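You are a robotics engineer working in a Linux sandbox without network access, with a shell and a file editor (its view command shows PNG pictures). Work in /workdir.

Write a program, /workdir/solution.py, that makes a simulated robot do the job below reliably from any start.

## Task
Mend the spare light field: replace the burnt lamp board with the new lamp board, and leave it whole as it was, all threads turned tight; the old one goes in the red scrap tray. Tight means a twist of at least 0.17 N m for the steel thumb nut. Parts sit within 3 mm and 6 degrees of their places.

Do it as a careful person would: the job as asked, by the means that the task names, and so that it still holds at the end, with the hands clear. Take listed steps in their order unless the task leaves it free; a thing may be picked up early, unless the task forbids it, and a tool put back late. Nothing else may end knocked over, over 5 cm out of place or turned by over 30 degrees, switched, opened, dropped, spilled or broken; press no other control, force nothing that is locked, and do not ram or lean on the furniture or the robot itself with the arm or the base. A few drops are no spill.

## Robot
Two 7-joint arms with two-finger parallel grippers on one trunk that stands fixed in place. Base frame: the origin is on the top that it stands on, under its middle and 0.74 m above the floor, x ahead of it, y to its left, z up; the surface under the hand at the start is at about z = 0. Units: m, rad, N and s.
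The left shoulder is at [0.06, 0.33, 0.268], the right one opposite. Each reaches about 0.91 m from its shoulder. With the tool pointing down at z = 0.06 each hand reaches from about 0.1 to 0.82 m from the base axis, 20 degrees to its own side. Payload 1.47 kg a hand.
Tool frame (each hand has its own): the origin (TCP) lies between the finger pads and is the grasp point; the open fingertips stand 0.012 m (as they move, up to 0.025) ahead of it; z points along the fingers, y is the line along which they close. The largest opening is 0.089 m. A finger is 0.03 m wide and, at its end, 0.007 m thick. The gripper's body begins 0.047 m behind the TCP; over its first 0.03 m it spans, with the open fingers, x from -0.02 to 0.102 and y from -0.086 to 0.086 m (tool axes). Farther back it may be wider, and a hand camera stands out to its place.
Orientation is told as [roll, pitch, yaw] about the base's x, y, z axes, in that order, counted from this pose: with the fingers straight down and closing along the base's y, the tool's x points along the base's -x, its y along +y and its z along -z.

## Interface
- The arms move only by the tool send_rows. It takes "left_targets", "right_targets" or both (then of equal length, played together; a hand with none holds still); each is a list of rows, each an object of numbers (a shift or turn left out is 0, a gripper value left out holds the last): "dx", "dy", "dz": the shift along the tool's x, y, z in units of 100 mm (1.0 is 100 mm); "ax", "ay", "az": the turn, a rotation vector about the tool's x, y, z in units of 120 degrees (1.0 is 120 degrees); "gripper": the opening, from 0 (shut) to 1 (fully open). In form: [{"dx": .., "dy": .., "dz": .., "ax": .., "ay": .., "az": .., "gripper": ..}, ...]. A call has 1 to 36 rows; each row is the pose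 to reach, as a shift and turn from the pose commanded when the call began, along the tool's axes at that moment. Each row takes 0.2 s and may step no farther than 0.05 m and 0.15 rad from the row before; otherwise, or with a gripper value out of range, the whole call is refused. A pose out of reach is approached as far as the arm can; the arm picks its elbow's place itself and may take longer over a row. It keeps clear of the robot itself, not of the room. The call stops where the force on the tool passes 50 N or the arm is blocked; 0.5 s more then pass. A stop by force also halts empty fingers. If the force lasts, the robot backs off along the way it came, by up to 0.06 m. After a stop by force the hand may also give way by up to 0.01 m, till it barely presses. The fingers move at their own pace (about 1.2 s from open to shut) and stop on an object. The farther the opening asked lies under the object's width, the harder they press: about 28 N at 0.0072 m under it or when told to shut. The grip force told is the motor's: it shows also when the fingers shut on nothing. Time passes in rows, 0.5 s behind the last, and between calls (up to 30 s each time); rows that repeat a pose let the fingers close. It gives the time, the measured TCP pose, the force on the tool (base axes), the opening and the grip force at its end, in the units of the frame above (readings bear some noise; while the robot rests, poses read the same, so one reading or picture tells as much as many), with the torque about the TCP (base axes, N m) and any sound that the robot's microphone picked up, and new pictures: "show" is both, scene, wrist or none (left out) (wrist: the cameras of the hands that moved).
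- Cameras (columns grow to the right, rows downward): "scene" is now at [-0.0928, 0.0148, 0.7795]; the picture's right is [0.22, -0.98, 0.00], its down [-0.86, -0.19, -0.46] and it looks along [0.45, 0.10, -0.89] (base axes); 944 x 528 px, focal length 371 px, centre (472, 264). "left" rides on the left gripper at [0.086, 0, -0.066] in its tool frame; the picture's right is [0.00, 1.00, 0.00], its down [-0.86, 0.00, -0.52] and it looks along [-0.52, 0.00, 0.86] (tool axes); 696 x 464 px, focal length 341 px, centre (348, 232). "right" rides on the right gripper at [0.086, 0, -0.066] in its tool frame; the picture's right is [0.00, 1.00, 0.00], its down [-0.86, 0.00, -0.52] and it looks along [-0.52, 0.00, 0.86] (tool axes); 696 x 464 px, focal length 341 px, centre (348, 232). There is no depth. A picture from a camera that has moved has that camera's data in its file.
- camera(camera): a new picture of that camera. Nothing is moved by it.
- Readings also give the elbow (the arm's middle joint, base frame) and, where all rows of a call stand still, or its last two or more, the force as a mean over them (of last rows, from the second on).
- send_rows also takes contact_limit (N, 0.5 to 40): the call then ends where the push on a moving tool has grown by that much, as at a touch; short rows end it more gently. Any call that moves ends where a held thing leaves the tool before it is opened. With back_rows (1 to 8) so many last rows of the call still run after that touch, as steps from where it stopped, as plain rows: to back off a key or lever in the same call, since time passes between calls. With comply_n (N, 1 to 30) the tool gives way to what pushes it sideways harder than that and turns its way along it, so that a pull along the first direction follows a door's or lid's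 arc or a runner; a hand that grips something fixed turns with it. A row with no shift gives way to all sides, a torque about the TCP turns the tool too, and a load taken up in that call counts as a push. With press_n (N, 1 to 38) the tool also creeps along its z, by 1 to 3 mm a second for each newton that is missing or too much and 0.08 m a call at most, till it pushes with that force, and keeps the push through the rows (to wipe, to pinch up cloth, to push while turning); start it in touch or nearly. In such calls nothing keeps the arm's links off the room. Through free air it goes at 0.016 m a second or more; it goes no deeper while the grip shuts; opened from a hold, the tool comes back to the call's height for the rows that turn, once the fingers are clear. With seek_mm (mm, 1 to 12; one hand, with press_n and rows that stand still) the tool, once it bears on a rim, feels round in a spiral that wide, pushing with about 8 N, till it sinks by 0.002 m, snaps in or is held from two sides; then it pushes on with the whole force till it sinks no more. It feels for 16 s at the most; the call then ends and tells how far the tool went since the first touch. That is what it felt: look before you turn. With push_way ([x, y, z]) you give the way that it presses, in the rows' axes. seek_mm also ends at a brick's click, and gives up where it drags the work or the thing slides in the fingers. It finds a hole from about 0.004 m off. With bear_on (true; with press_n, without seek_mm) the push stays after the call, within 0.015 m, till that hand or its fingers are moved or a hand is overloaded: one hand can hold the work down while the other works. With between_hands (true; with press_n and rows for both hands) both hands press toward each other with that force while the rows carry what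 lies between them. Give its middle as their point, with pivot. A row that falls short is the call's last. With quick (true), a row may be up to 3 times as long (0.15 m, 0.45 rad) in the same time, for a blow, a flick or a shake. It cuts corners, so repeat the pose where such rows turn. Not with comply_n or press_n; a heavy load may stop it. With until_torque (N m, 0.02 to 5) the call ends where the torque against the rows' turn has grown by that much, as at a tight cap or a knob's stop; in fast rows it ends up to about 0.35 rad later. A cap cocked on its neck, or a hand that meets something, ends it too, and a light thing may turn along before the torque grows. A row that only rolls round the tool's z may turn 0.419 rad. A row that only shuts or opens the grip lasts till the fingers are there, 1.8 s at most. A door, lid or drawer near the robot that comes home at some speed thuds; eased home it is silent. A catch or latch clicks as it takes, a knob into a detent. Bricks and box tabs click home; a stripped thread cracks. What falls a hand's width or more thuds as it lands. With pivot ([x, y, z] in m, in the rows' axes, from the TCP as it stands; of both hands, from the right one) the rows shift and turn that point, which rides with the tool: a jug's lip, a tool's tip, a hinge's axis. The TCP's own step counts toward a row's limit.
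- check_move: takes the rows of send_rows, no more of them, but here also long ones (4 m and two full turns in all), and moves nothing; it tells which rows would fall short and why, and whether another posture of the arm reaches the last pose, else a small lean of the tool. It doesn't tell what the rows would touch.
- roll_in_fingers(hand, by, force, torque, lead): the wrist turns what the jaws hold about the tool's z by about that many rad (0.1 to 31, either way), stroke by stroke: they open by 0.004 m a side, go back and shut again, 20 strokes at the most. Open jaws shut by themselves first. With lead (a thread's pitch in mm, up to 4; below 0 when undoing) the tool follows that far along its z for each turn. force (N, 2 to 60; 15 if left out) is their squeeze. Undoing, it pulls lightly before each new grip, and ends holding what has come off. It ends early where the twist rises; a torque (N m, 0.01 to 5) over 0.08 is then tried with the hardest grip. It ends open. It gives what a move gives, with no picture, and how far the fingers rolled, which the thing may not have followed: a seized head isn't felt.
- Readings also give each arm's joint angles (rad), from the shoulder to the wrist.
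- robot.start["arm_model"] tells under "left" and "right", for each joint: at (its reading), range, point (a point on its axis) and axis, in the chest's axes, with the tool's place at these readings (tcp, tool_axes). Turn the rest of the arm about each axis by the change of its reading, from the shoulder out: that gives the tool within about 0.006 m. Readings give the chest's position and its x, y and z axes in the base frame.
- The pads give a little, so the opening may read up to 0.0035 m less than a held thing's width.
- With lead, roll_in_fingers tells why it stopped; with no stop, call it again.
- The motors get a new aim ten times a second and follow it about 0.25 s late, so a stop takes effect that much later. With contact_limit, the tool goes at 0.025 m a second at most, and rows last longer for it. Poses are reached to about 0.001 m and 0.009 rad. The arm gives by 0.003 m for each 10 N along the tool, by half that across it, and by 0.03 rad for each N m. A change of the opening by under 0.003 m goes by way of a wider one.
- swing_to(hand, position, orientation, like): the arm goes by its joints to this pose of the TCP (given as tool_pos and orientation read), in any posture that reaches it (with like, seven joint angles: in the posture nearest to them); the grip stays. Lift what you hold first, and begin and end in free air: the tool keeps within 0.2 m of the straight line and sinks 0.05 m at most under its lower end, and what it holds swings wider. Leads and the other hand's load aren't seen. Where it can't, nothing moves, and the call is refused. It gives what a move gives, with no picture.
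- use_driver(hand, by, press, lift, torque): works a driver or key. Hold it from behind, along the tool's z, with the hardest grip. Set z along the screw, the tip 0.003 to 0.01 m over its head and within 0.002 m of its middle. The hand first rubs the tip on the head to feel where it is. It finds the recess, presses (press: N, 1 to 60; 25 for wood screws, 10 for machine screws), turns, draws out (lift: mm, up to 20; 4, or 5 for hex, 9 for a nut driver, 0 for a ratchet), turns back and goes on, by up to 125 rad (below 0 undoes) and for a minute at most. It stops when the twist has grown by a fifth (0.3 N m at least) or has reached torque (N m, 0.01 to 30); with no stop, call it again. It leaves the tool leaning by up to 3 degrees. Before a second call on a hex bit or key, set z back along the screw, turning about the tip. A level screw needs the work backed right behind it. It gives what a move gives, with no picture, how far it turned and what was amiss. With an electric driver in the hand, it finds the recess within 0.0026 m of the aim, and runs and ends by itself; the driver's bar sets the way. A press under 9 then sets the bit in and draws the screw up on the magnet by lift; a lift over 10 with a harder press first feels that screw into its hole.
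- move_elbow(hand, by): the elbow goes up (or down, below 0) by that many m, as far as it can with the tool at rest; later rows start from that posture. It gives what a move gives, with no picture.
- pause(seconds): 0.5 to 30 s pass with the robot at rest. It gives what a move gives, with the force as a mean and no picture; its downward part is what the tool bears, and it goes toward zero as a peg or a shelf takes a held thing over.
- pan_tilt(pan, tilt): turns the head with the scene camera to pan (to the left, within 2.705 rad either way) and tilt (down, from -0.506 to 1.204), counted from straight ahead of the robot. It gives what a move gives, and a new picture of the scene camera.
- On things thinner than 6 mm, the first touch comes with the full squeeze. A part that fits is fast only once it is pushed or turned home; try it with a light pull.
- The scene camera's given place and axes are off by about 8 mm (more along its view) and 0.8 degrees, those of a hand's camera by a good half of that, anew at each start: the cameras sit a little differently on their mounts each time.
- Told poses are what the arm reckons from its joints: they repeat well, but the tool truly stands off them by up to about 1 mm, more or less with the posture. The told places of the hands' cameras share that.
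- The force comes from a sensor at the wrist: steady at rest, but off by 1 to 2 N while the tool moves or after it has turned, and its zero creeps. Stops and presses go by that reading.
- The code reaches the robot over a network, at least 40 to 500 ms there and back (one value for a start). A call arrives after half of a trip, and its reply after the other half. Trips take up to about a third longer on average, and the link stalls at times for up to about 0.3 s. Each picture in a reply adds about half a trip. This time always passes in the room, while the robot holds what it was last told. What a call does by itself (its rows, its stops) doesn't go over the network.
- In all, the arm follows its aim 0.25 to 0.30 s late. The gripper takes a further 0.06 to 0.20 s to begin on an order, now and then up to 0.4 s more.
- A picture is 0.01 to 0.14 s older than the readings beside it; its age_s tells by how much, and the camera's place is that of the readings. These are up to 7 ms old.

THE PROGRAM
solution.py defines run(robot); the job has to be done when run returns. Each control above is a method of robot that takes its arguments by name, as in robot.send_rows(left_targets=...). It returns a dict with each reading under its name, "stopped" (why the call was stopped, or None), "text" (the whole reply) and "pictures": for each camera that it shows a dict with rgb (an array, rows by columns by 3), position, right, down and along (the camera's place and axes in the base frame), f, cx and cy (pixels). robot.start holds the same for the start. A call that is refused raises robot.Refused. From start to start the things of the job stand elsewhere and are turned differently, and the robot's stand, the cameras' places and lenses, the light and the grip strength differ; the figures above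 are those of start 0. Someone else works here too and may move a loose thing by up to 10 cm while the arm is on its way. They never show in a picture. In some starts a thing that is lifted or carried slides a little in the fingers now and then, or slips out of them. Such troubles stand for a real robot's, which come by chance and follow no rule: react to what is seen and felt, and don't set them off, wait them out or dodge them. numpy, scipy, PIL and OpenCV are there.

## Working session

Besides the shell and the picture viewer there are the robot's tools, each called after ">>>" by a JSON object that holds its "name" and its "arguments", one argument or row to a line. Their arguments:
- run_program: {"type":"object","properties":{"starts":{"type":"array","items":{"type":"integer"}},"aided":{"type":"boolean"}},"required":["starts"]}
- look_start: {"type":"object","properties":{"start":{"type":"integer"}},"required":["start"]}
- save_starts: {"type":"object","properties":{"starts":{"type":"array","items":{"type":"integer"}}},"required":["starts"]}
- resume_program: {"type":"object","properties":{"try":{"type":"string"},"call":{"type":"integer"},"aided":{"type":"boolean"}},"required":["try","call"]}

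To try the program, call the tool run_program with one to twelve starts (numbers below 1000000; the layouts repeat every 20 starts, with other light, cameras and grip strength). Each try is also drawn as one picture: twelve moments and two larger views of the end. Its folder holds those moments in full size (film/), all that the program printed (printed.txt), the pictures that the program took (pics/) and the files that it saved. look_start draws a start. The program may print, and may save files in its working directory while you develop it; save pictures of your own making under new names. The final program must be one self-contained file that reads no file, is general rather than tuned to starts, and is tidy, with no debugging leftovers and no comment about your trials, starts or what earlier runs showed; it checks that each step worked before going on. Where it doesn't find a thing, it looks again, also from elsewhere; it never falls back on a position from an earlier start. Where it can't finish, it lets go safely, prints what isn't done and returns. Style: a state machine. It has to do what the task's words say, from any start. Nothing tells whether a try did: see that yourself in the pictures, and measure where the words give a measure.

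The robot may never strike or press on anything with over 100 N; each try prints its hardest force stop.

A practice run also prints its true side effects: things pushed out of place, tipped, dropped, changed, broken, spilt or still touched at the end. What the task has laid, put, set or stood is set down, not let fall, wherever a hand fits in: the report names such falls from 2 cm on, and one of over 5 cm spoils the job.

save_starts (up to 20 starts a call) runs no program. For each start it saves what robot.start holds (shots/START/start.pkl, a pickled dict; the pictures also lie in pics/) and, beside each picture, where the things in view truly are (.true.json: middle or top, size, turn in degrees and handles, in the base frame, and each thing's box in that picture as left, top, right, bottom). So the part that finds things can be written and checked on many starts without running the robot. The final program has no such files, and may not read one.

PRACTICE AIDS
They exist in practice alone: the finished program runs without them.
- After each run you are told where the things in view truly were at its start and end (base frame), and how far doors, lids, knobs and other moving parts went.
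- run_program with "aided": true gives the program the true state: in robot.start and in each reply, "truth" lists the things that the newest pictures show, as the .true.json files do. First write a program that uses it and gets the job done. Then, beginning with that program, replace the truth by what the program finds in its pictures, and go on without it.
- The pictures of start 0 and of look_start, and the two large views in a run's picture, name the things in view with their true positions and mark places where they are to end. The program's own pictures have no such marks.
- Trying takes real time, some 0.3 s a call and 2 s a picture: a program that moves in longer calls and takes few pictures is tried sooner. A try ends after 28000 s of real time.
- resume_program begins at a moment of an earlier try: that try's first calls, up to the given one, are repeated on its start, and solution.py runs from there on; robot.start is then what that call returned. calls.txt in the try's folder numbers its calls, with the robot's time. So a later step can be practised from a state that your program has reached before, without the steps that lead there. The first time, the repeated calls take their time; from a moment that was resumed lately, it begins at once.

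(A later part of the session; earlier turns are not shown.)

View /workdir/pics/a.png

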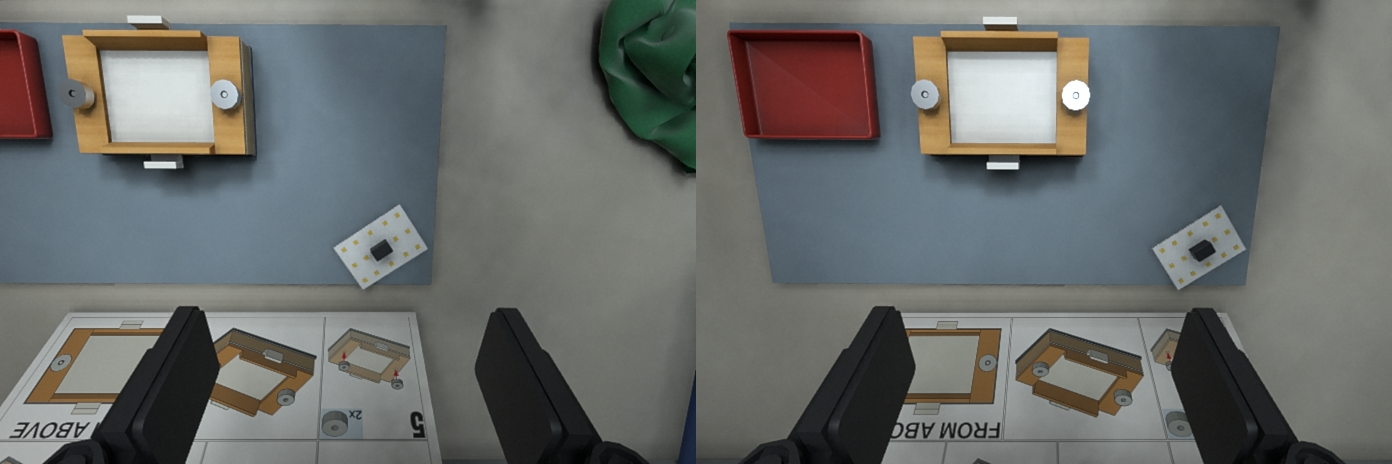

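```bash
cd /workdir && wc -l src/*.py dev/*.py && cat src/00_head.py src/10_geometry.py
```

```text
    27 src/00_head.py
   227 src/10_geometry.py
   382 src/20_vision.py
   159 src/30_hand.py
   302 src/40_bench.py
   282 src/50_job.py
    76 dev/base.py
     9 dev/build.py
    12 dev/crop.py
    19 dev/e1.py
    16 dev/e2.py
    53 dev/e3.py
    87 dev/e4.py
    38 dev/e5.py
   128 dev/e6.py
    13 dev/e7.py
    15 dev/e8.py
    12 dev/ed.py
    46 dev/lib.py
    11 dev/mont.py
     5 dev/show.py
    76 dev/spy.py
    10 dev/t1.py
    30 dev/t2.py
    32 dev/t3.py
    28 dev/t4.py
     7 dev/v.py
  2102 total
"""Replace the burnt lamp board of the spare light field.

The left hand does the work and the right arm stays aside. Parts are found by fitting their outlines to the
pictures of the hand's camera: before each grasp, in the hand, and again after they are set down. Job, at the
end of the file, is the state machine.
"""
import copy
import math
from collections import Counter, namedtuple
from dataclasses import dataclass
from enum import Enum
from functools import cached_property, partial
from itertools import product

import cv2
import numpy as np
from numpy.linalg import inv, norm
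from scipy.spatial import ConvexHull
from scipy.spatial.transform import Rotation

MM = 0.001
SIDES = (-1, 1)


class Mishap(Exception):
    """A step went wrong; a new attempt may still succeed."""


# ---------------------------------------------------------------- poses (4 x 4 matrices)

UP = np.array([0.0, 0.0, 1.0])
ORIGIN = np.eye(4)
TOOL_DOWN = np.diag([-1.0, 1.0, -1.0])


def pose(at=(0, 0, 0), yaw=0.0, roll=0.0, pitch=0.0):
    T = np.eye(4)
    T[:3, :3] = Rotation.from_euler("xyz", [roll, pitch, yaw]).as_matrix()
    T[:3, 3] = at
    return T


def tool_pose(at, yaw=0.0, roll=0.0, pitch=0.0):
    """Pose of the tool from angles that count from fingers straight down."""
    T = pose(at, yaw, roll, pitch)
    T[:3, :3] = T[:3, :3] @ TOOL_DOWN
    return T


def tool_angles(T):
    """Yaw, roll and pitch of a tool pose."""
    roll, pitch, yaw = Rotation.from_matrix(T[:3, :3] @ TOOL_DOWN).as_euler("xyz")
    return np.array([yaw, roll, pitch])


def from_vector(v):
    """Pose from a shift and a rotation vector."""
    T = np.eye(4)
    T[:3, :3] = cv2.Rodrigues(np.asarray(v[3:6], float))[0]
    T[:3, 3] = v[:3]
    return T


def to_vector(T):
    return np.r_[T[:3, 3], Rotation.from_matrix(T[:3, :3]).as_rotvec()]


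def apply(T, points):
    return np.asarray(points) @ T[:3, :3].T + T[:3, 3]


def shifted(T, by):
    return pose(by) @ T


def raised(T, by):
    return shifted(T, UP * by)


def at_height(T, z):
    return raised(T, z - T[2, 3])


def yaw_of(T):
    return math.atan2(T[1, 0], T[0, 0])


def tilt_of(T):
    return math.acos(np.clip(T[2, 2], -1, 1))


def levelled(T):
    return pose(T[:3, 3], yaw_of(T))


def gap(A, B):
    """Level distance between two poses."""
    return norm(A[:2, 3] - B[:2, 3])


def wrap(angle, period=2 * math.pi):
    return (angle + period / 2) % period - period / 2


def facing(T, like):
    """T, or T given a half turn about its own z, whichever lies more like the other pose."""
    return T if T[:3, 0] @ like[:3, 0] >= 0 else T @ pose(yaw=math.pi)


# ---------------------------------------------------------------- shapes of the parts

class Solid:
    """A convex body, given by its corners in mm."""

    def __init__(self, corners):
        self.corners = np.array(corners, float) * MM
        planes = np.unique(ConvexHull(self.corners).equations.round(7), axis=0)
        self.normals, self.offsets = planes[:, :3], planes[:, 3]

    def distance(self, points):
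        """A lower bound of each point's distance, below zero inside."""
        return (points @ self.normals.T + self.offsets).max(axis=1)

    def crossing(self, origins, rays, shrink=0.0):
        """Where along each ray it enters and leaves; it misses if it leaves before it enters."""
        depth = origins @ self.normals.T + self.offsets + shrink
        slope = rays @ self.normals.T
        slope = np.where(np.abs(slope) < 1e-12, 1e-12, slope)
        t = -depth / slope
        return np.where(slope < 0, t, -np.inf).max(axis=1), np.where(slope > 0, t, np.inf).min(axis=1)


def rectangle(half_x, half_y, z, x=0.0, y=0.0):
    return [(x + a * half_x, y + b * half_y, z) for a, b in ((1, 1), (-1, 1), (-1, -1), (1, -1))]


def circle(radius, z, x=0.0, corners=24):
    return [(x + radius * math.cos(a), radius * math.sin(a), z) for a in np.arange(corners) * 2 * math.pi / corners]


def box(half_x, half_y, z0, z1, x=0.0, y=0.0):
    return Solid(rectangle(half_x, half_y, z0, x, y) + rectangle(half_x, half_y, z1, x, y))


def cylinder(radius, z0, z1, x=0.0):
    return Solid(circle(radius, z0, x, 12) + circle(radius, z1, x, 12))


def patch(xs, ys, z):
    """Points at the given x and y, mirrored both ways."""
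    return sorted({(a * x, b * y, z) for x in xs for y in ys for a in SIDES for b in SIDES})


def along_outlines(outlines, spacing):
    """Points along closed outlines and the direction of the outline at each."""
    points, tangents = [], []
    for outline in outlines:
        corners = np.array(outline, float)
        for a, b in zip(corners, np.roll(corners, -1, axis=0)):
            count = max(1, round(norm(b - a) / spacing))
            points += [a + (b - a) * (i + 0.5) / count for i in range(count)]
            tangents += [(b - a) / norm(b - a)] * count
    return np.reshape(points, (-1, 3)) * MM, np.reshape(tangents, (-1, 3))


class Shape:
    """Body and looks of a part, given in mm: x is its long axis, z = 0 its underside.

    paint lists surface points by colour; rolls are the turns about x in which it can come to lie.
    """

    def __init__(self, solids, outlines, paint, rolls=(0,), spacing=4.0):
        self.solids, self.rolls = solids, rolls
        self.corners = np.vstack([solid.corners for solid in solids])
        self.half = np.abs(self.corners[:, :2]).max(axis=0)
        self.height = self.corners[:, 2].max()
        self.points, self.tangents = along_outlines(outlines, spacing)
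        self.surface = np.vstack([self.corners, self.points])
        self.spots = np.array([point for points in paint.values() for point in points], float) * MM
        self.colours = np.array([COLOURS.index(colour) for colour, points in paint.items() for _ in points])
        self.few = np.random.default_rng(0).permutation(len(self.points))[:90]
        self.points_shown = self.shown_from_bearings(self.points[self.few])
        self.spots_shown = self.shown_from_bearings(self.spots)

    def hides(self, points, eye):
        """Which points this body hides from the eye, all in its own frame."""
        hidden = np.zeros(len(points), bool)
        for solid in self.solids:
            enter, leave = solid.crossing(eye, points - eye, shrink=0.15 * MM)
            hidden |= (enter < leave) & (enter < 1) & (leave > 0)
        return hidden

    def shown_from_bearings(self, points):
        return np.array([~self.hides(points, 0.25 * bearing) for bearing in BEARINGS])

    def distance(self, points, T):
        local = apply(inv(T), points)
        return np.min([solid.distance(local) for solid in self.solids], axis=0)

    def middle(self, T):
        return apply(T, UP * self.height / 2)

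    def lowest(self, T):
        return apply(T, self.corners)[:, 2].min()

    def highest(self, T):
        return apply(T, self.corners)[:, 2].max()


def bearings(count):
    """Directions spread evenly over the sphere."""
    z = 1 - (np.arange(count) + 0.5) * 2 / count
    angle = np.arange(count) * math.pi * (3 - math.sqrt(5))
    return np.c_[np.sqrt(1 - z * z) * np.cos(angle), np.sqrt(1 - z * z) * np.sin(angle), z]


def rib(side):
    return Solid([(x, side * y, z) for x in (-51, 51) for y, z in ((41, 0), (52, 0), (52, 20), (47, 20))])


def lamp_board(paint):
    leds = [rectangle(2.5, 2.5, 4.3, x, y) for x, y, _ in patch((0, 18, 36), (0, 22), 0) if x or y]
    return Shape([box(45, 31, 0, 3), box(11, 7, 3, 18)],
                 [rectangle(45, 31, 0), rectangle(45, 31, 3), rectangle(11, 7, 3), rectangle(11, 7, 18)] + leds,
                 dict(paint, dark=patch((0, 4, 8), (2,), 18), pale=patch((0, 12, 24, 38), (0, 12, 25), 0)),
                 rolls=(0, math.pi))


COLOURS = ("wood", "red", "blue", "white", "pale", "dark", "yellow")
BEARINGS = bearings(200)
KIT = Shape([box(280, 140, 0, 9)], [rectangle(280, 140, 9)],
            {"blue": patch((110, 190, 270), (20, 80, 130), 9)}, spacing=10)
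TRAY = Shape([box(61, 46, 0, 4)] + [box(2, 50, 0, 22, x=63 * s) for s in SIDES]
             + [box(65, 2, 0, 22, y=48 * s) for s in SIDES],
             [rectangle(64.5, 49.5, 21)], {"red": patch((0, 30, 58), (48,), 22) + patch((63,), (0, 24), 22)})
HOUSING = Shape([box(82, 54, 0, 4), box(54, 43, 4, 8)] + [box(13, 52, 4, 32, x=67 * s) for s in SIDES]
                + [box(54, 4.5, 4, 32, y=47.5 * s) for s in SIDES] + [cylinder(3, 32, 53, 68 * s) for s in SIDES],
                [rectangle(80, 52, 32), rectangle(54, 43, 32)] + [circle(2, 53, 68 * s, 12) for s in SIDES]
                + [[(x, y, 42), (x, y, 52)] for x, y, _ in patch((68,), (3,), 0)],
                {"wood": patch((0, 30), (47,), 32) + patch((60, 75), (20, 45), 32)})
PANE = Shape([box(80, 52, 0, 3), box(15, 66, 0, 3)] + [box(15, 3, 3, 16, y=63 * s) for s in SIDES],
             [[(s * x, s * y, 3) for s in SIDES for x, y in ((80, 52), (15, 52), (15, 60), (-15, 60), (-15, 52), (-80, 52))],
              rectangle(80, 52, 0)]
             + [rectangle(15, 3, 16, y=63 * s) for s in SIDES] + [circle(3.85, 3, 68 * s, 12) for s in SIDES],
             {"white": patch((0, 40, 75), (15, 46), 3) + patch((0, 9), (63,), 16)})
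FRAME = Shape([box(14.5, 52, 0, 6, x=65.5 * s) for s in SIDES] + [rib(s) for s in SIDES],
              [rectangle(14.5, 52, 6, x=65.5 * s) for s in SIDES] + [rectangle(51, 2.5, 20, y=49.5 * s) for s in SIDES]
              + [circle(3.85, 6, 68 * s, 12) for s in SIDES] + [rectangle(80, 52, 0), rectangle(51, 41, 0)],
              {"wood": patch((57, 75), (18, 46), 6) + patch((0, 22, 44), (49.5,), 20)})
NUT = Shape([cylinder(6.8, 0, 4), cylinder(12.3, 4, 14)],
            [circle(12.3, 4), circle(12.3, 14), circle(6.8, 0, corners=12)] + [circle(3.25, z, corners=12) for z in (0, 14)],
            {"pale": circle(9.5, 4, corners=12) + circle(7.7, 14, corners=12)}, rolls=(0, math.pi / 2, math.pi))
NEW_BOARD = lamp_board({"white": patch((9, 27, 42), (12, 27), 3), "yellow": patch((0, 18, 36), (22,), 4.3)})
BURNT_BOARD = lamp_board({"white": patch((9, 27, 42), (28,), 3) + patch((42.5,), (12,), 3)})
```

```bash
cd /workdir && cat src/20_vision.py
```

```text
def finger_reach(opening):
    """How far the fingertips stand ahead of the TCP; the fingers swing on links."""
    return math.sqrt(0.055 ** 2 - (opening / 2 - 0.009) ** 2) - 0.030


def finger_solids(opening):
    """The fingers and their links in the tool frame."""
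    y, tip = opening / 2 / MM, finger_reach(opening) / MM
    solids = []
    for s in SIDES:
        solids += [box(15, 3.5, tip - 20, tip, y=s * (y + 3.5)),
                   box(16, 6, tip - 62, tip - 20, y=s * (y + 6)),
                   Solid(rectangle(19, 9, tip - 46, y=s * (y + 14)) + rectangle(19, 22, tip - 75, y=s * (y + 24)))]
    return solids


# ---------------------------------------------------------------- pictures

KIT_BLUE = 0.06         # (blue - red) / (red + green + blue) of the kit board in white light


def camera_pose(picture):
    T = np.eye(4)
    T[:3] = np.column_stack([picture[key] for key in ("right", "down", "along", "position")])
    return T


class View:
    """One picture with its camera's pose. A hand camera sits at lens in the frame of the tool."""

    def __init__(self, picture, tool=None, lens=None, opening=None, kit_blue=KIT_BLUE):
        self.image = cv2.GaussianBlur(picture["rgb"].astype(np.float32), (0, 0), 0.7)
        self.f, self.centre = picture["f"], np.array([picture["cx"], picture["cy"]]) - 0.5
        self.told = self.camera = camera_pose(picture) if tool is None else tool @ lens
        self.tool, self.opening, self.kit_blue = tool, opening, kit_blue
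        self.clear = np.ones(self.image.shape[:2], bool)

    def mounted(self, mount, margin=4):
        """Correct the camera's pose by how it sits on its mount, and mask the fingers."""
        self.camera = self.told @ mount
        mask = np.zeros(self.image.shape[:2], np.uint8)
        for solid in finger_solids(self.opening):
            pixels = self.project(apply(self.tool, solid.corners))
            cv2.fillConvexPoly(mask, cv2.convexHull(pixels.round().astype(np.int32)), 1)
        self.clear = cv2.dilate(mask, np.ones((2 * margin + 1,) * 2, np.uint8)) == 0
        return self

    def without(self, bodies):
        """A copy in which the outlines of these (shape, pose) pairs are masked as well."""
        mask = np.zeros(self.clear.shape, np.uint8)
        for shape, T in bodies:
            shown = self.sees(apply(T, shape.points), bodies)
            ends = shape.points[shown, None] + 2 * MM * shape.tangents[shown, None] * [[-1], [1]]
            cv2.polylines(mask, list(self.project(apply(T, ends)).round().astype(np.int32)), False, 1, 4)
        other = copy.copy(self)
        other.clear = self.clear & (mask == 0)
        return other

    def project(self, points, camera=None):
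        camera = self.camera if camera is None else camera
        local = (points - camera[:3, 3]) @ camera[:3, :3]
        return local[..., :2] / np.maximum(local[..., 2:], 0.01) * self.f + self.centre

    def on_level(self, pixels, z):
        """Where the rays through these pixels meet the level z."""
        rays = np.c_[(pixels - self.centre) / self.f, np.ones(len(pixels))] @ self.camera[:3, :3].T
        return self.camera[:3, 3] + rays * ((z - self.camera[2, 3]) / np.minimum(rays[:, 2:], -0.05))

    def cells(self, pixels):
        """Rows and columns of pixels, and whether each is in the picture and not behind a finger."""
        height, width = self.clear.shape
        columns, rows = np.rint(pixels[..., 0]).astype(int), np.rint(pixels[..., 1]).astype(int)
        inside = (columns > 2) & (columns < width - 3) & (rows > 2) & (rows < height - 3)
        rows, columns = rows * inside, columns * inside
        return rows, columns, inside & self.clear[rows, columns]

    def sees(self, points, bodies):
        """Which points show, given the (shape, pose) pairs that may hide them."""
        shown = self.cells(self.project(points))[2]
        for shape, T in bodies:
            shown &= ~shape.hides(apply(inv(T), points), apply(inv(T), self.camera[:3, 3]))
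        return shown

    @cached_property
    def blueness(self):
        return (self.image[..., 2] - self.image[..., 0]) / (self.image.sum(axis=2) + 1)

    @cached_property
    def colour_masks(self):
        """One mask for each of COLOURS."""
        red, green, _ = self.image.transpose(2, 0, 1)
        light = self.image.mean(axis=2)
        light = light / np.median(light[self.clear])
        cool = self.blueness - self.kit_blue + KIT_BLUE
        warm = cool < -0.085
        masks = {"wood": warm & (green > 0.56 * red) & (light > 0.25), "red": warm & (green < 0.56 * red),
                 "yellow": warm & (green > 0.7 * red), "blue": cool > 0.035, "dark": light < 0.75,
                 "white": (np.abs(cool) < 0.03) & (light > 0.7),
                 "pale": (np.abs(cool) < 0.043) & (self.edge_distances.min(axis=0) > 1.5)}
        return np.array([masks[colour] for colour in COLOURS])

    @cached_property
    def edge_distances(self):
        """For each of eight directions, every pixel's distance to the nearest edge that runs that way."""
        level = cv2.GaussianBlur(np.log(self.image + 35), (0, 0), 0.6) * 1000
        dx, dy = cv2.Sobel(level, cv2.CV_32F, 1, 0), cv2.Sobel(level, cv2.CV_32F, 0, 1)
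        channel = (dx * dx + dy * dy).argmax(axis=2)[..., None]
        dx, dy = (np.take_along_axis(d, channel, axis=2)[..., 0] for d in (dx, dy))
        edges = (cv2.Canny(dx.astype(np.int16), dy.astype(np.int16), 130, 240, L2gradient=True) > 0) & self.clear
        course = np.arctan2(dx, -dy)
        return np.array([cv2.distanceTransform(
            np.uint8(~(edges & (np.abs(wrap(course - k * math.pi / 8, math.pi)) < 0.4))), cv2.DIST_L2, 3)
            for k in range(8)]).clip(0, 1000)

    @cached_property
    def faintest(self):
        """The least contrast that counts as an edge, given the picture's grain."""
        grain = norm(np.diff(self.image, axis=1), axis=2) / (norm(self.image[:, 1:], axis=2) + 60)
        return max(0.017, 3.5 * np.median(grain))

    def edges_near(self, pixels, normals, span):
        """Offset along each normal to the likeliest edge within span pixels; NaN where there is none."""
        steps = np.arange(-span - 1, span + 1.01, 0.5)
        line = pixels[:, None] + steps[None, :, None] * normals[:, None]
        left, middle, right = (cv2.remap(self.image, np.float32(line + side * normals[:, None, ::-1] * [1, -1]), None,
                                         cv2.INTER_CUBIC, borderMode=cv2.BORDER_REPLICATE) for side in (-1, 0, 1))
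        profile = (left + middle + right) / 3
        slope = norm(profile[:, 2:] - profile[:, :-2], axis=2)
        before, here, after = slope[:, :-2], slope[:, 1:-1], slope[:, 2:]
        offsets = steps[2:-2] + 0.25 * (before - after) / np.minimum(before - 2 * here + after, -1e-6)
        contrast = here / (norm(profile[:, 2:-2], axis=2) + 60)
        aligned = norm(right - left, axis=2)[:, 2:-2] < here
        peak = (here >= before) & (here > after) & (contrast > self.faintest) & aligned
        merit = peak * np.sqrt(np.minimum(contrast, 0.1)) * np.exp(-(steps[2:-2] / span) ** 2)
        best = merit.argmax(axis=1)
        return np.where(peak.any(axis=1), offsets[np.arange(len(best)), best], np.nan)


def match_edges(view, shape, T, others, span):
    """Pair the shape's visible edge points with edges in the picture.

    Gives their indices, their pixels, the normals there and the offsets of the edges found.
    """
    points = apply(T, shape.points)
    index = np.flatnonzero(view.sees(points, [(shape, T)] + list(others)))
    pixels = view.project(points[index])
    if not len(index):
        return index, pixels, pixels, np.zeros(0)
    along = view.project(points[index] + 0.1 * MM * shape.tangents[index] @ T[:3, :3].T) - pixels
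    along /= norm(along, axis=1, keepdims=True) + 1e-12
    normals = along[:, ::-1] * [1, -1]
    return index, pixels, normals, view.edges_near(pixels, normals, span)


def uncrowded(pixels, normals):
    """Which edge points have no other edge of the shape running so close that the two would blur."""
    between = pixels[None] - pixels[:, None]
    across = np.abs((between * normals[:, None]).sum(axis=2))
    beside = (across > 0.4) & (across < 3) & (norm(between, axis=2) < 9) & (np.abs(normals @ normals.T) > 0.985)
    return ~beside.any(axis=1)


def robust_solve(errors, x, spread, scale):
    """Parameters x that make the pixel errors small, outliers aside; spread is their prior about zero."""
    for _ in range(3):
        e = errors(x)
        J = np.column_stack([(errors(x + step) - e) / 1e-6 for step in np.eye(len(x)) * 1e-6])
        weight = np.maximum(1 - (e / scale) ** 2, 0) ** 2
        x = x - np.linalg.solve(J.T * weight @ J + np.diag(spread ** -2.0), J.T @ (weight * e) + x / spread ** 2)
    return x


def edge_targets(view, shape, T, others, span):
    """Points of the shape, and the lines in the picture on which they should lie."""
    index, pixels, normals, offsets = match_edges(view, shape, T, others, span)
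    keep = np.isfinite(offsets)
    if span < 3:
        keep &= uncrowded(pixels, normals)
    return shape.points[index[keep]], normals[keep], ((pixels * normals).sum(axis=1) + offsets)[keep]


def fit(shape, T, views, spread, others=(), pivot=ORIGIN, spans=(5, 3, 2, 2)):
    """Settle a pose on the edges in the views.

    spread tells how far it may be off along and about the axes of the pivot, a pose in the part's own frame.
    """
    before, after = T @ pivot, inv(pivot)
    x = np.zeros(6)
    for span in spans:
        targets = [edge_targets(view, shape, before @ from_vector(x) @ after, others, span) for view in views]

        def errors(v):
            moved = before @ from_vector(v) @ after
            return np.concatenate([(view.project(apply(moved, points)) * normals).sum(axis=1) - lines
                                   for view, (points, normals, lines) in zip(views, targets)])

        x = robust_solve(errors, x, np.asarray(spread, float), 1.2 * span if span > 2 else 1.5)
    return before @ from_vector(x) @ after


def fit_mount(shape, T, views, mount, others, spans=(7, 5, 3, 2, 2, 2)):
    """Refine how the camera sits on its mount together with the pose of a part that lies flat."""
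    spread = np.array([0.01, 0.01, 1e-5, 1e-3, 1e-3, 0.1] + [0.006] * 3 + [0.012] * 3)
    x = np.r_[np.zeros(6), to_vector(mount)]
    for span in spans:
        targets = [edge_targets(view.mounted(from_vector(x[6:])), shape, T @ from_vector(x[:6]), others, span)
                   for view in views]

        def errors(v):
            moved, seat = T @ from_vector(v[:6]), from_vector(v[6:])
            return np.concatenate([(view.project(apply(moved, points), view.told @ seat) * normals).sum(axis=1) - lines
                                   for view, (points, normals, lines) in zip(views, targets)])

        x = robust_solve(errors, x, spread, 1.2 * span if span > 2 else 1.5)
    return T @ from_vector(x[:6]), from_vector(x[6:])


def agreement(shape, T, views, others=()):
    """From 0 to 1, how well the edges and colours in the views bear out that the part lies at T."""
    hits, colours = [], []
    for view in views:
        offsets = match_edges(view, shape, T, others, 2)[3]
        hits.append(np.exp(-(np.nan_to_num(offsets, nan=9) / 1.2) ** 2))
        spots = apply(T, shape.spots)
        rows, columns, _ = view.cells(view.project(spots))
        colours.append(view.colour_masks[shape.colours, rows, columns][view.sees(spots, [(shape, T)] + list(others))])
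    hits, colours = np.concatenate(hits), np.concatenate(colours)
    return hits.sum() / max(len(hits), 0.25 * len(shape.points)) * (0.5 + 0.5 * (colours.sum() + 0.5) / (len(colours) + 1))


# ---------------------------------------------------------------- searching for a part

FLAT = (0.01, 0.01, 0.0004, 0.002, 0.002, 0.2)      # freedom of a part that lies on a known level
FREE = (0.01, 0.01, 0.01, 0.2, 0.2, 0.2)


def likeness(shape, poses, views, slack=None):
    """A quick score for many poses at once: by colours and, given a slack in m, also by edges."""
    total = 0
    for view in views:
        local = (inv(view.camera) @ poses).astype(np.float32)
        turn, at = local[:, :3, :3].transpose(0, 2, 1), local[:, None, :3, 3]
        bearing = ((turn @ -local[:, :3, 3:])[..., 0] @ BEARINGS.T.astype(np.float32)).argmax(axis=1)

        def pixels_of(points):
            seen = points.astype(np.float32) @ turn + at
            return seen[..., :2] / np.maximum(seen[..., 2:], 0.01) * view.f + view.centre.astype(np.float32)

        def share(values, clear, shown):
            return ((np.where(clear, values, 0.4) * shown).sum(axis=1) + 0.4) / (shown.sum(axis=1) + 1)

        rows, columns, clear = view.cells(pixels_of(shape.spots))
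        total = total + 0.4 * share(view.colour_masks[shape.colours, rows, columns], clear, shape.spots_shown[bearing])
        if slack:
            pixels = pixels_of(shape.points[shape.few])
            along = pixels_of(shape.points[shape.few] + MM * shape.tangents[shape.few]) - pixels
            course = np.rint(np.arctan2(along[..., 1], along[..., 0]) * 8 / math.pi).astype(int) % 8
            rows, columns, clear = view.cells(pixels)
            miss = view.edge_distances[course, rows, columns] / (1 + slack * view.f / np.maximum(at[..., 2], 0.05))
            total = total + share(np.maximum(1 - miss, 0), clear, shape.points_shown[bearing])
    return total / len(views)


def likeliest(shape, poses, views, count, slack=None):
    """The best of the poses, in order."""
    scores = np.concatenate([likeness(shape, poses[i:i + 4000], views, slack) for i in range(0, len(poses), 4000)])
    return poses[np.argsort(-scores, kind="stable")[:count]]


def distinct(poses, cell):
    """The first pose in each cell of position and heading."""
    heading = np.arctan2(poses[:, 1, 0], poses[:, 0, 0]) % math.pi
    keys = np.c_[poses[:, :2, 3] / cell, heading / 0.5, poses[:, 2, 2] + 0.5]
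    return poses[np.sort(np.unique(np.floor(keys), axis=0, return_index=True)[1])]


def jitters(spread, count, rng, pivot):
    """Random small changes of pose about the pivot; the first is no change."""
    steps = rng.normal(size=(count, 6)) * spread
    steps[0] = 0
    poses = np.tile(np.eye(4), (count, 1, 1))
    poses[:, :3, :3], poses[:, :3, 3] = Rotation.from_rotvec(steps[:, 3:]).as_matrix(), steps[:, :3]
    return pivot @ poses @ inv(pivot)


def climb(shape, poses, views, spread, rng, pivot=ORIGIN):
    """Improve each pose by ever smaller random steps, dropping the poorer ones on the way."""
    for scale in (1, 0.8, 0.6, 0.45, 0.35, 0.25, 0.18, 0.12):
        count = max(30, 1500 // len(poses))
        trials = poses[:, None] @ jitters(np.array(spread) * scale, count, rng, pivot)
        scores = likeness(shape, trials.reshape(-1, 4, 4), views, MM + 2 * spread[0] * scale).reshape(-1, count)
        poses = trials[np.arange(len(poses)), scores.argmax(axis=1)][np.argsort(-scores.max(axis=1))]
        poses = poses[:max(8, int(0.7 * len(poses)))]
    return poses


def ranked_fits(shape, poses, views, spread, others, pivot=ORIGIN):
    """Fit each pose; gives (pose, agreement) pairs, the best first."""
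    fitted = [fit(shape, from_vector(to_vector(T)), views, spread, others, pivot) for T in poses]
    return sorted(((T, agreement(shape, T, views, others)) for T in fitted), key=lambda found: -found[1])


def refine(shape, T, views, spread, others=(), pivot=ORIGIN):
    """The pose within about the spread of T that agrees best with the views, and its agreement."""
    rng = np.random.default_rng(0)
    poses = likeliest(shape, T @ jitters(spread, 4000, rng, pivot), views, 24, spread[0])
    poses = climb(shape, poses, views, np.array(spread) / 3, rng, pivot)
    return ranked_fits(shape, [T, *poses[:3]], views, spread, others, pivot)[0]


def calibrate(shape, T, views, others):
    """From views around a part that lies flat near T: its pose, and how the camera sits on its mount."""
    mount = ORIGIN
    for _ in range(2):
        seen = [refine(shape, T, [view.mounted(mount)], (0.005,) * 3 + (0.015, 0.015, 0.03))[0] for view in views]
        slopes = np.vstack([np.c_[np.eye(3)[:, :2], -view.camera[:3, :3]] for view in views])
        x = np.linalg.lstsq(slopes, np.concatenate([S[:3, 3] - T[:3, 3] for S in seen]), rcond=None)[0]
        T, mount = fit_mount(shape, shifted(T, (x[0], x[1], 0)), views, mount @ pose(x[2:]), others)
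    return T, mount


class Relief:
    """Height of the table and the given bodies, widened by a margin, on a grid around the robot."""
    CELL, HALF = 0.002, 450

    def __init__(self, bodies, margin=0.0):
        self.grid = np.zeros((2 * self.HALF,) * 2, np.float32)
        blocks = [apply(T, solid.corners) for shape, T in bodies for solid in shape.solids]
        for corners in sorted(blocks, key=lambda corners: corners[:, 2].max()):
            cv2.fillConvexPoly(self.grid, cv2.convexHull(self.index(corners)), float(corners[:, 2].max()))
        self.grid = cv2.dilate(self.grid, np.ones((1 + 2 * round(margin / self.CELL),) * 2, np.uint8))

    def index(self, points):
        return (np.rint(points[..., :2] / self.CELL) + self.HALF).clip(0, 2 * self.HALF - 1).astype(np.int32)

    def under(self, points):
        index = self.index(points)
        return self.grid[index[..., 1], index[..., 0]]


def strewn(shape, centre, half, roll, relief, count, rng):
    """Random poses within centre +- half that rest on the relief, rolled about x; half of them lean."""
    lean = rng.normal(size=(count, 3)) * [0.35, 0.35, 0] * (rng.random((count, 1)) < 0.5) * (relief is not None)
    angles = np.c_[np.full(count, roll), rng.uniform(-math.pi, math.pi, count)]
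    poses = np.tile(np.eye(4, dtype=np.float32), (count, 1, 1))
    poses[:, :3, :3] = Rotation.from_rotvec(lean).as_matrix() @ Rotation.from_euler("xz", angles).as_matrix()
    poses[:, :2, 3] = centre[:2] + rng.uniform(-1, 1, (count, 2)) * half
    if relief is not None:
        feet = np.vstack([shape.points[shape.few[:24]], shape.corners[shape.corners[:, 2] == 0][::2]])
        feet = feet.astype(np.float32) @ poses[:, :3, :3].transpose(0, 2, 1) + poses[:, None, :3, 3]
        poses[:, 2, 3] = (relief.under(feet) - feet[..., 2]).max(axis=1)
    return poses


def rests(shape, T, bodies):
    """Whether a part can lie so: touching the table or a body, sunk into neither, and not where its like is."""
    points = apply(T, shape.surface)
    sunk = min([points[:, 2].min()] + [other.distance(points, P).min() for other, P in bodies])
    apart = min([sunk] + [shape.distance(apply(P, other.surface), T).min() for other, P in bodies])
    likes = [other.middle(P) for other, P in bodies if np.allclose(other.half, shape.half)]
    return sunk > -0.004 and apart < 0.005 and all(norm(like - shape.middle(T)) > 0.012 for like in likes)


def search(shape, views, centre, half, bodies, roll=0.0, level=None):
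    """Look for a part within centre +- half, flat at a given level or else resting on the bodies.

    Gives (pose, agreement) pairs, the best first.
    """
    rng = np.random.default_rng(0)
    count = int(np.clip(np.prod(half) * 2e6, 40000, 160000))
    poses = strewn(shape, centre, half, roll, Relief(bodies) if level is None else None, count, rng)
    step, turn = 0.001 + 0.07 * min(shape.half[0], 0.05), min(0.25, 0.005 / shape.half[0])
    spread = (step, step, step, turn, turn, turn)
    if level is not None:
        poses[:, 2, 3], spread = level, (step, step, 0, 0, 0, turn)
    poses = likeliest(shape, likeliest(shape, poses, views, 16000), views, 4000, 2.5 * step)
    poses = distinct(climb(shape, distinct(poses, 3 * step)[:160], views, spread, rng), step).astype(float)
    if level is not None:
        return ranked_fits(shape, poses[:4], views, FLAT, bodies)
    return [(T, score) for T, score in ranked_fits(shape, poses[:8], views, FREE, bodies) if rests(shape, T, bodies)]
```

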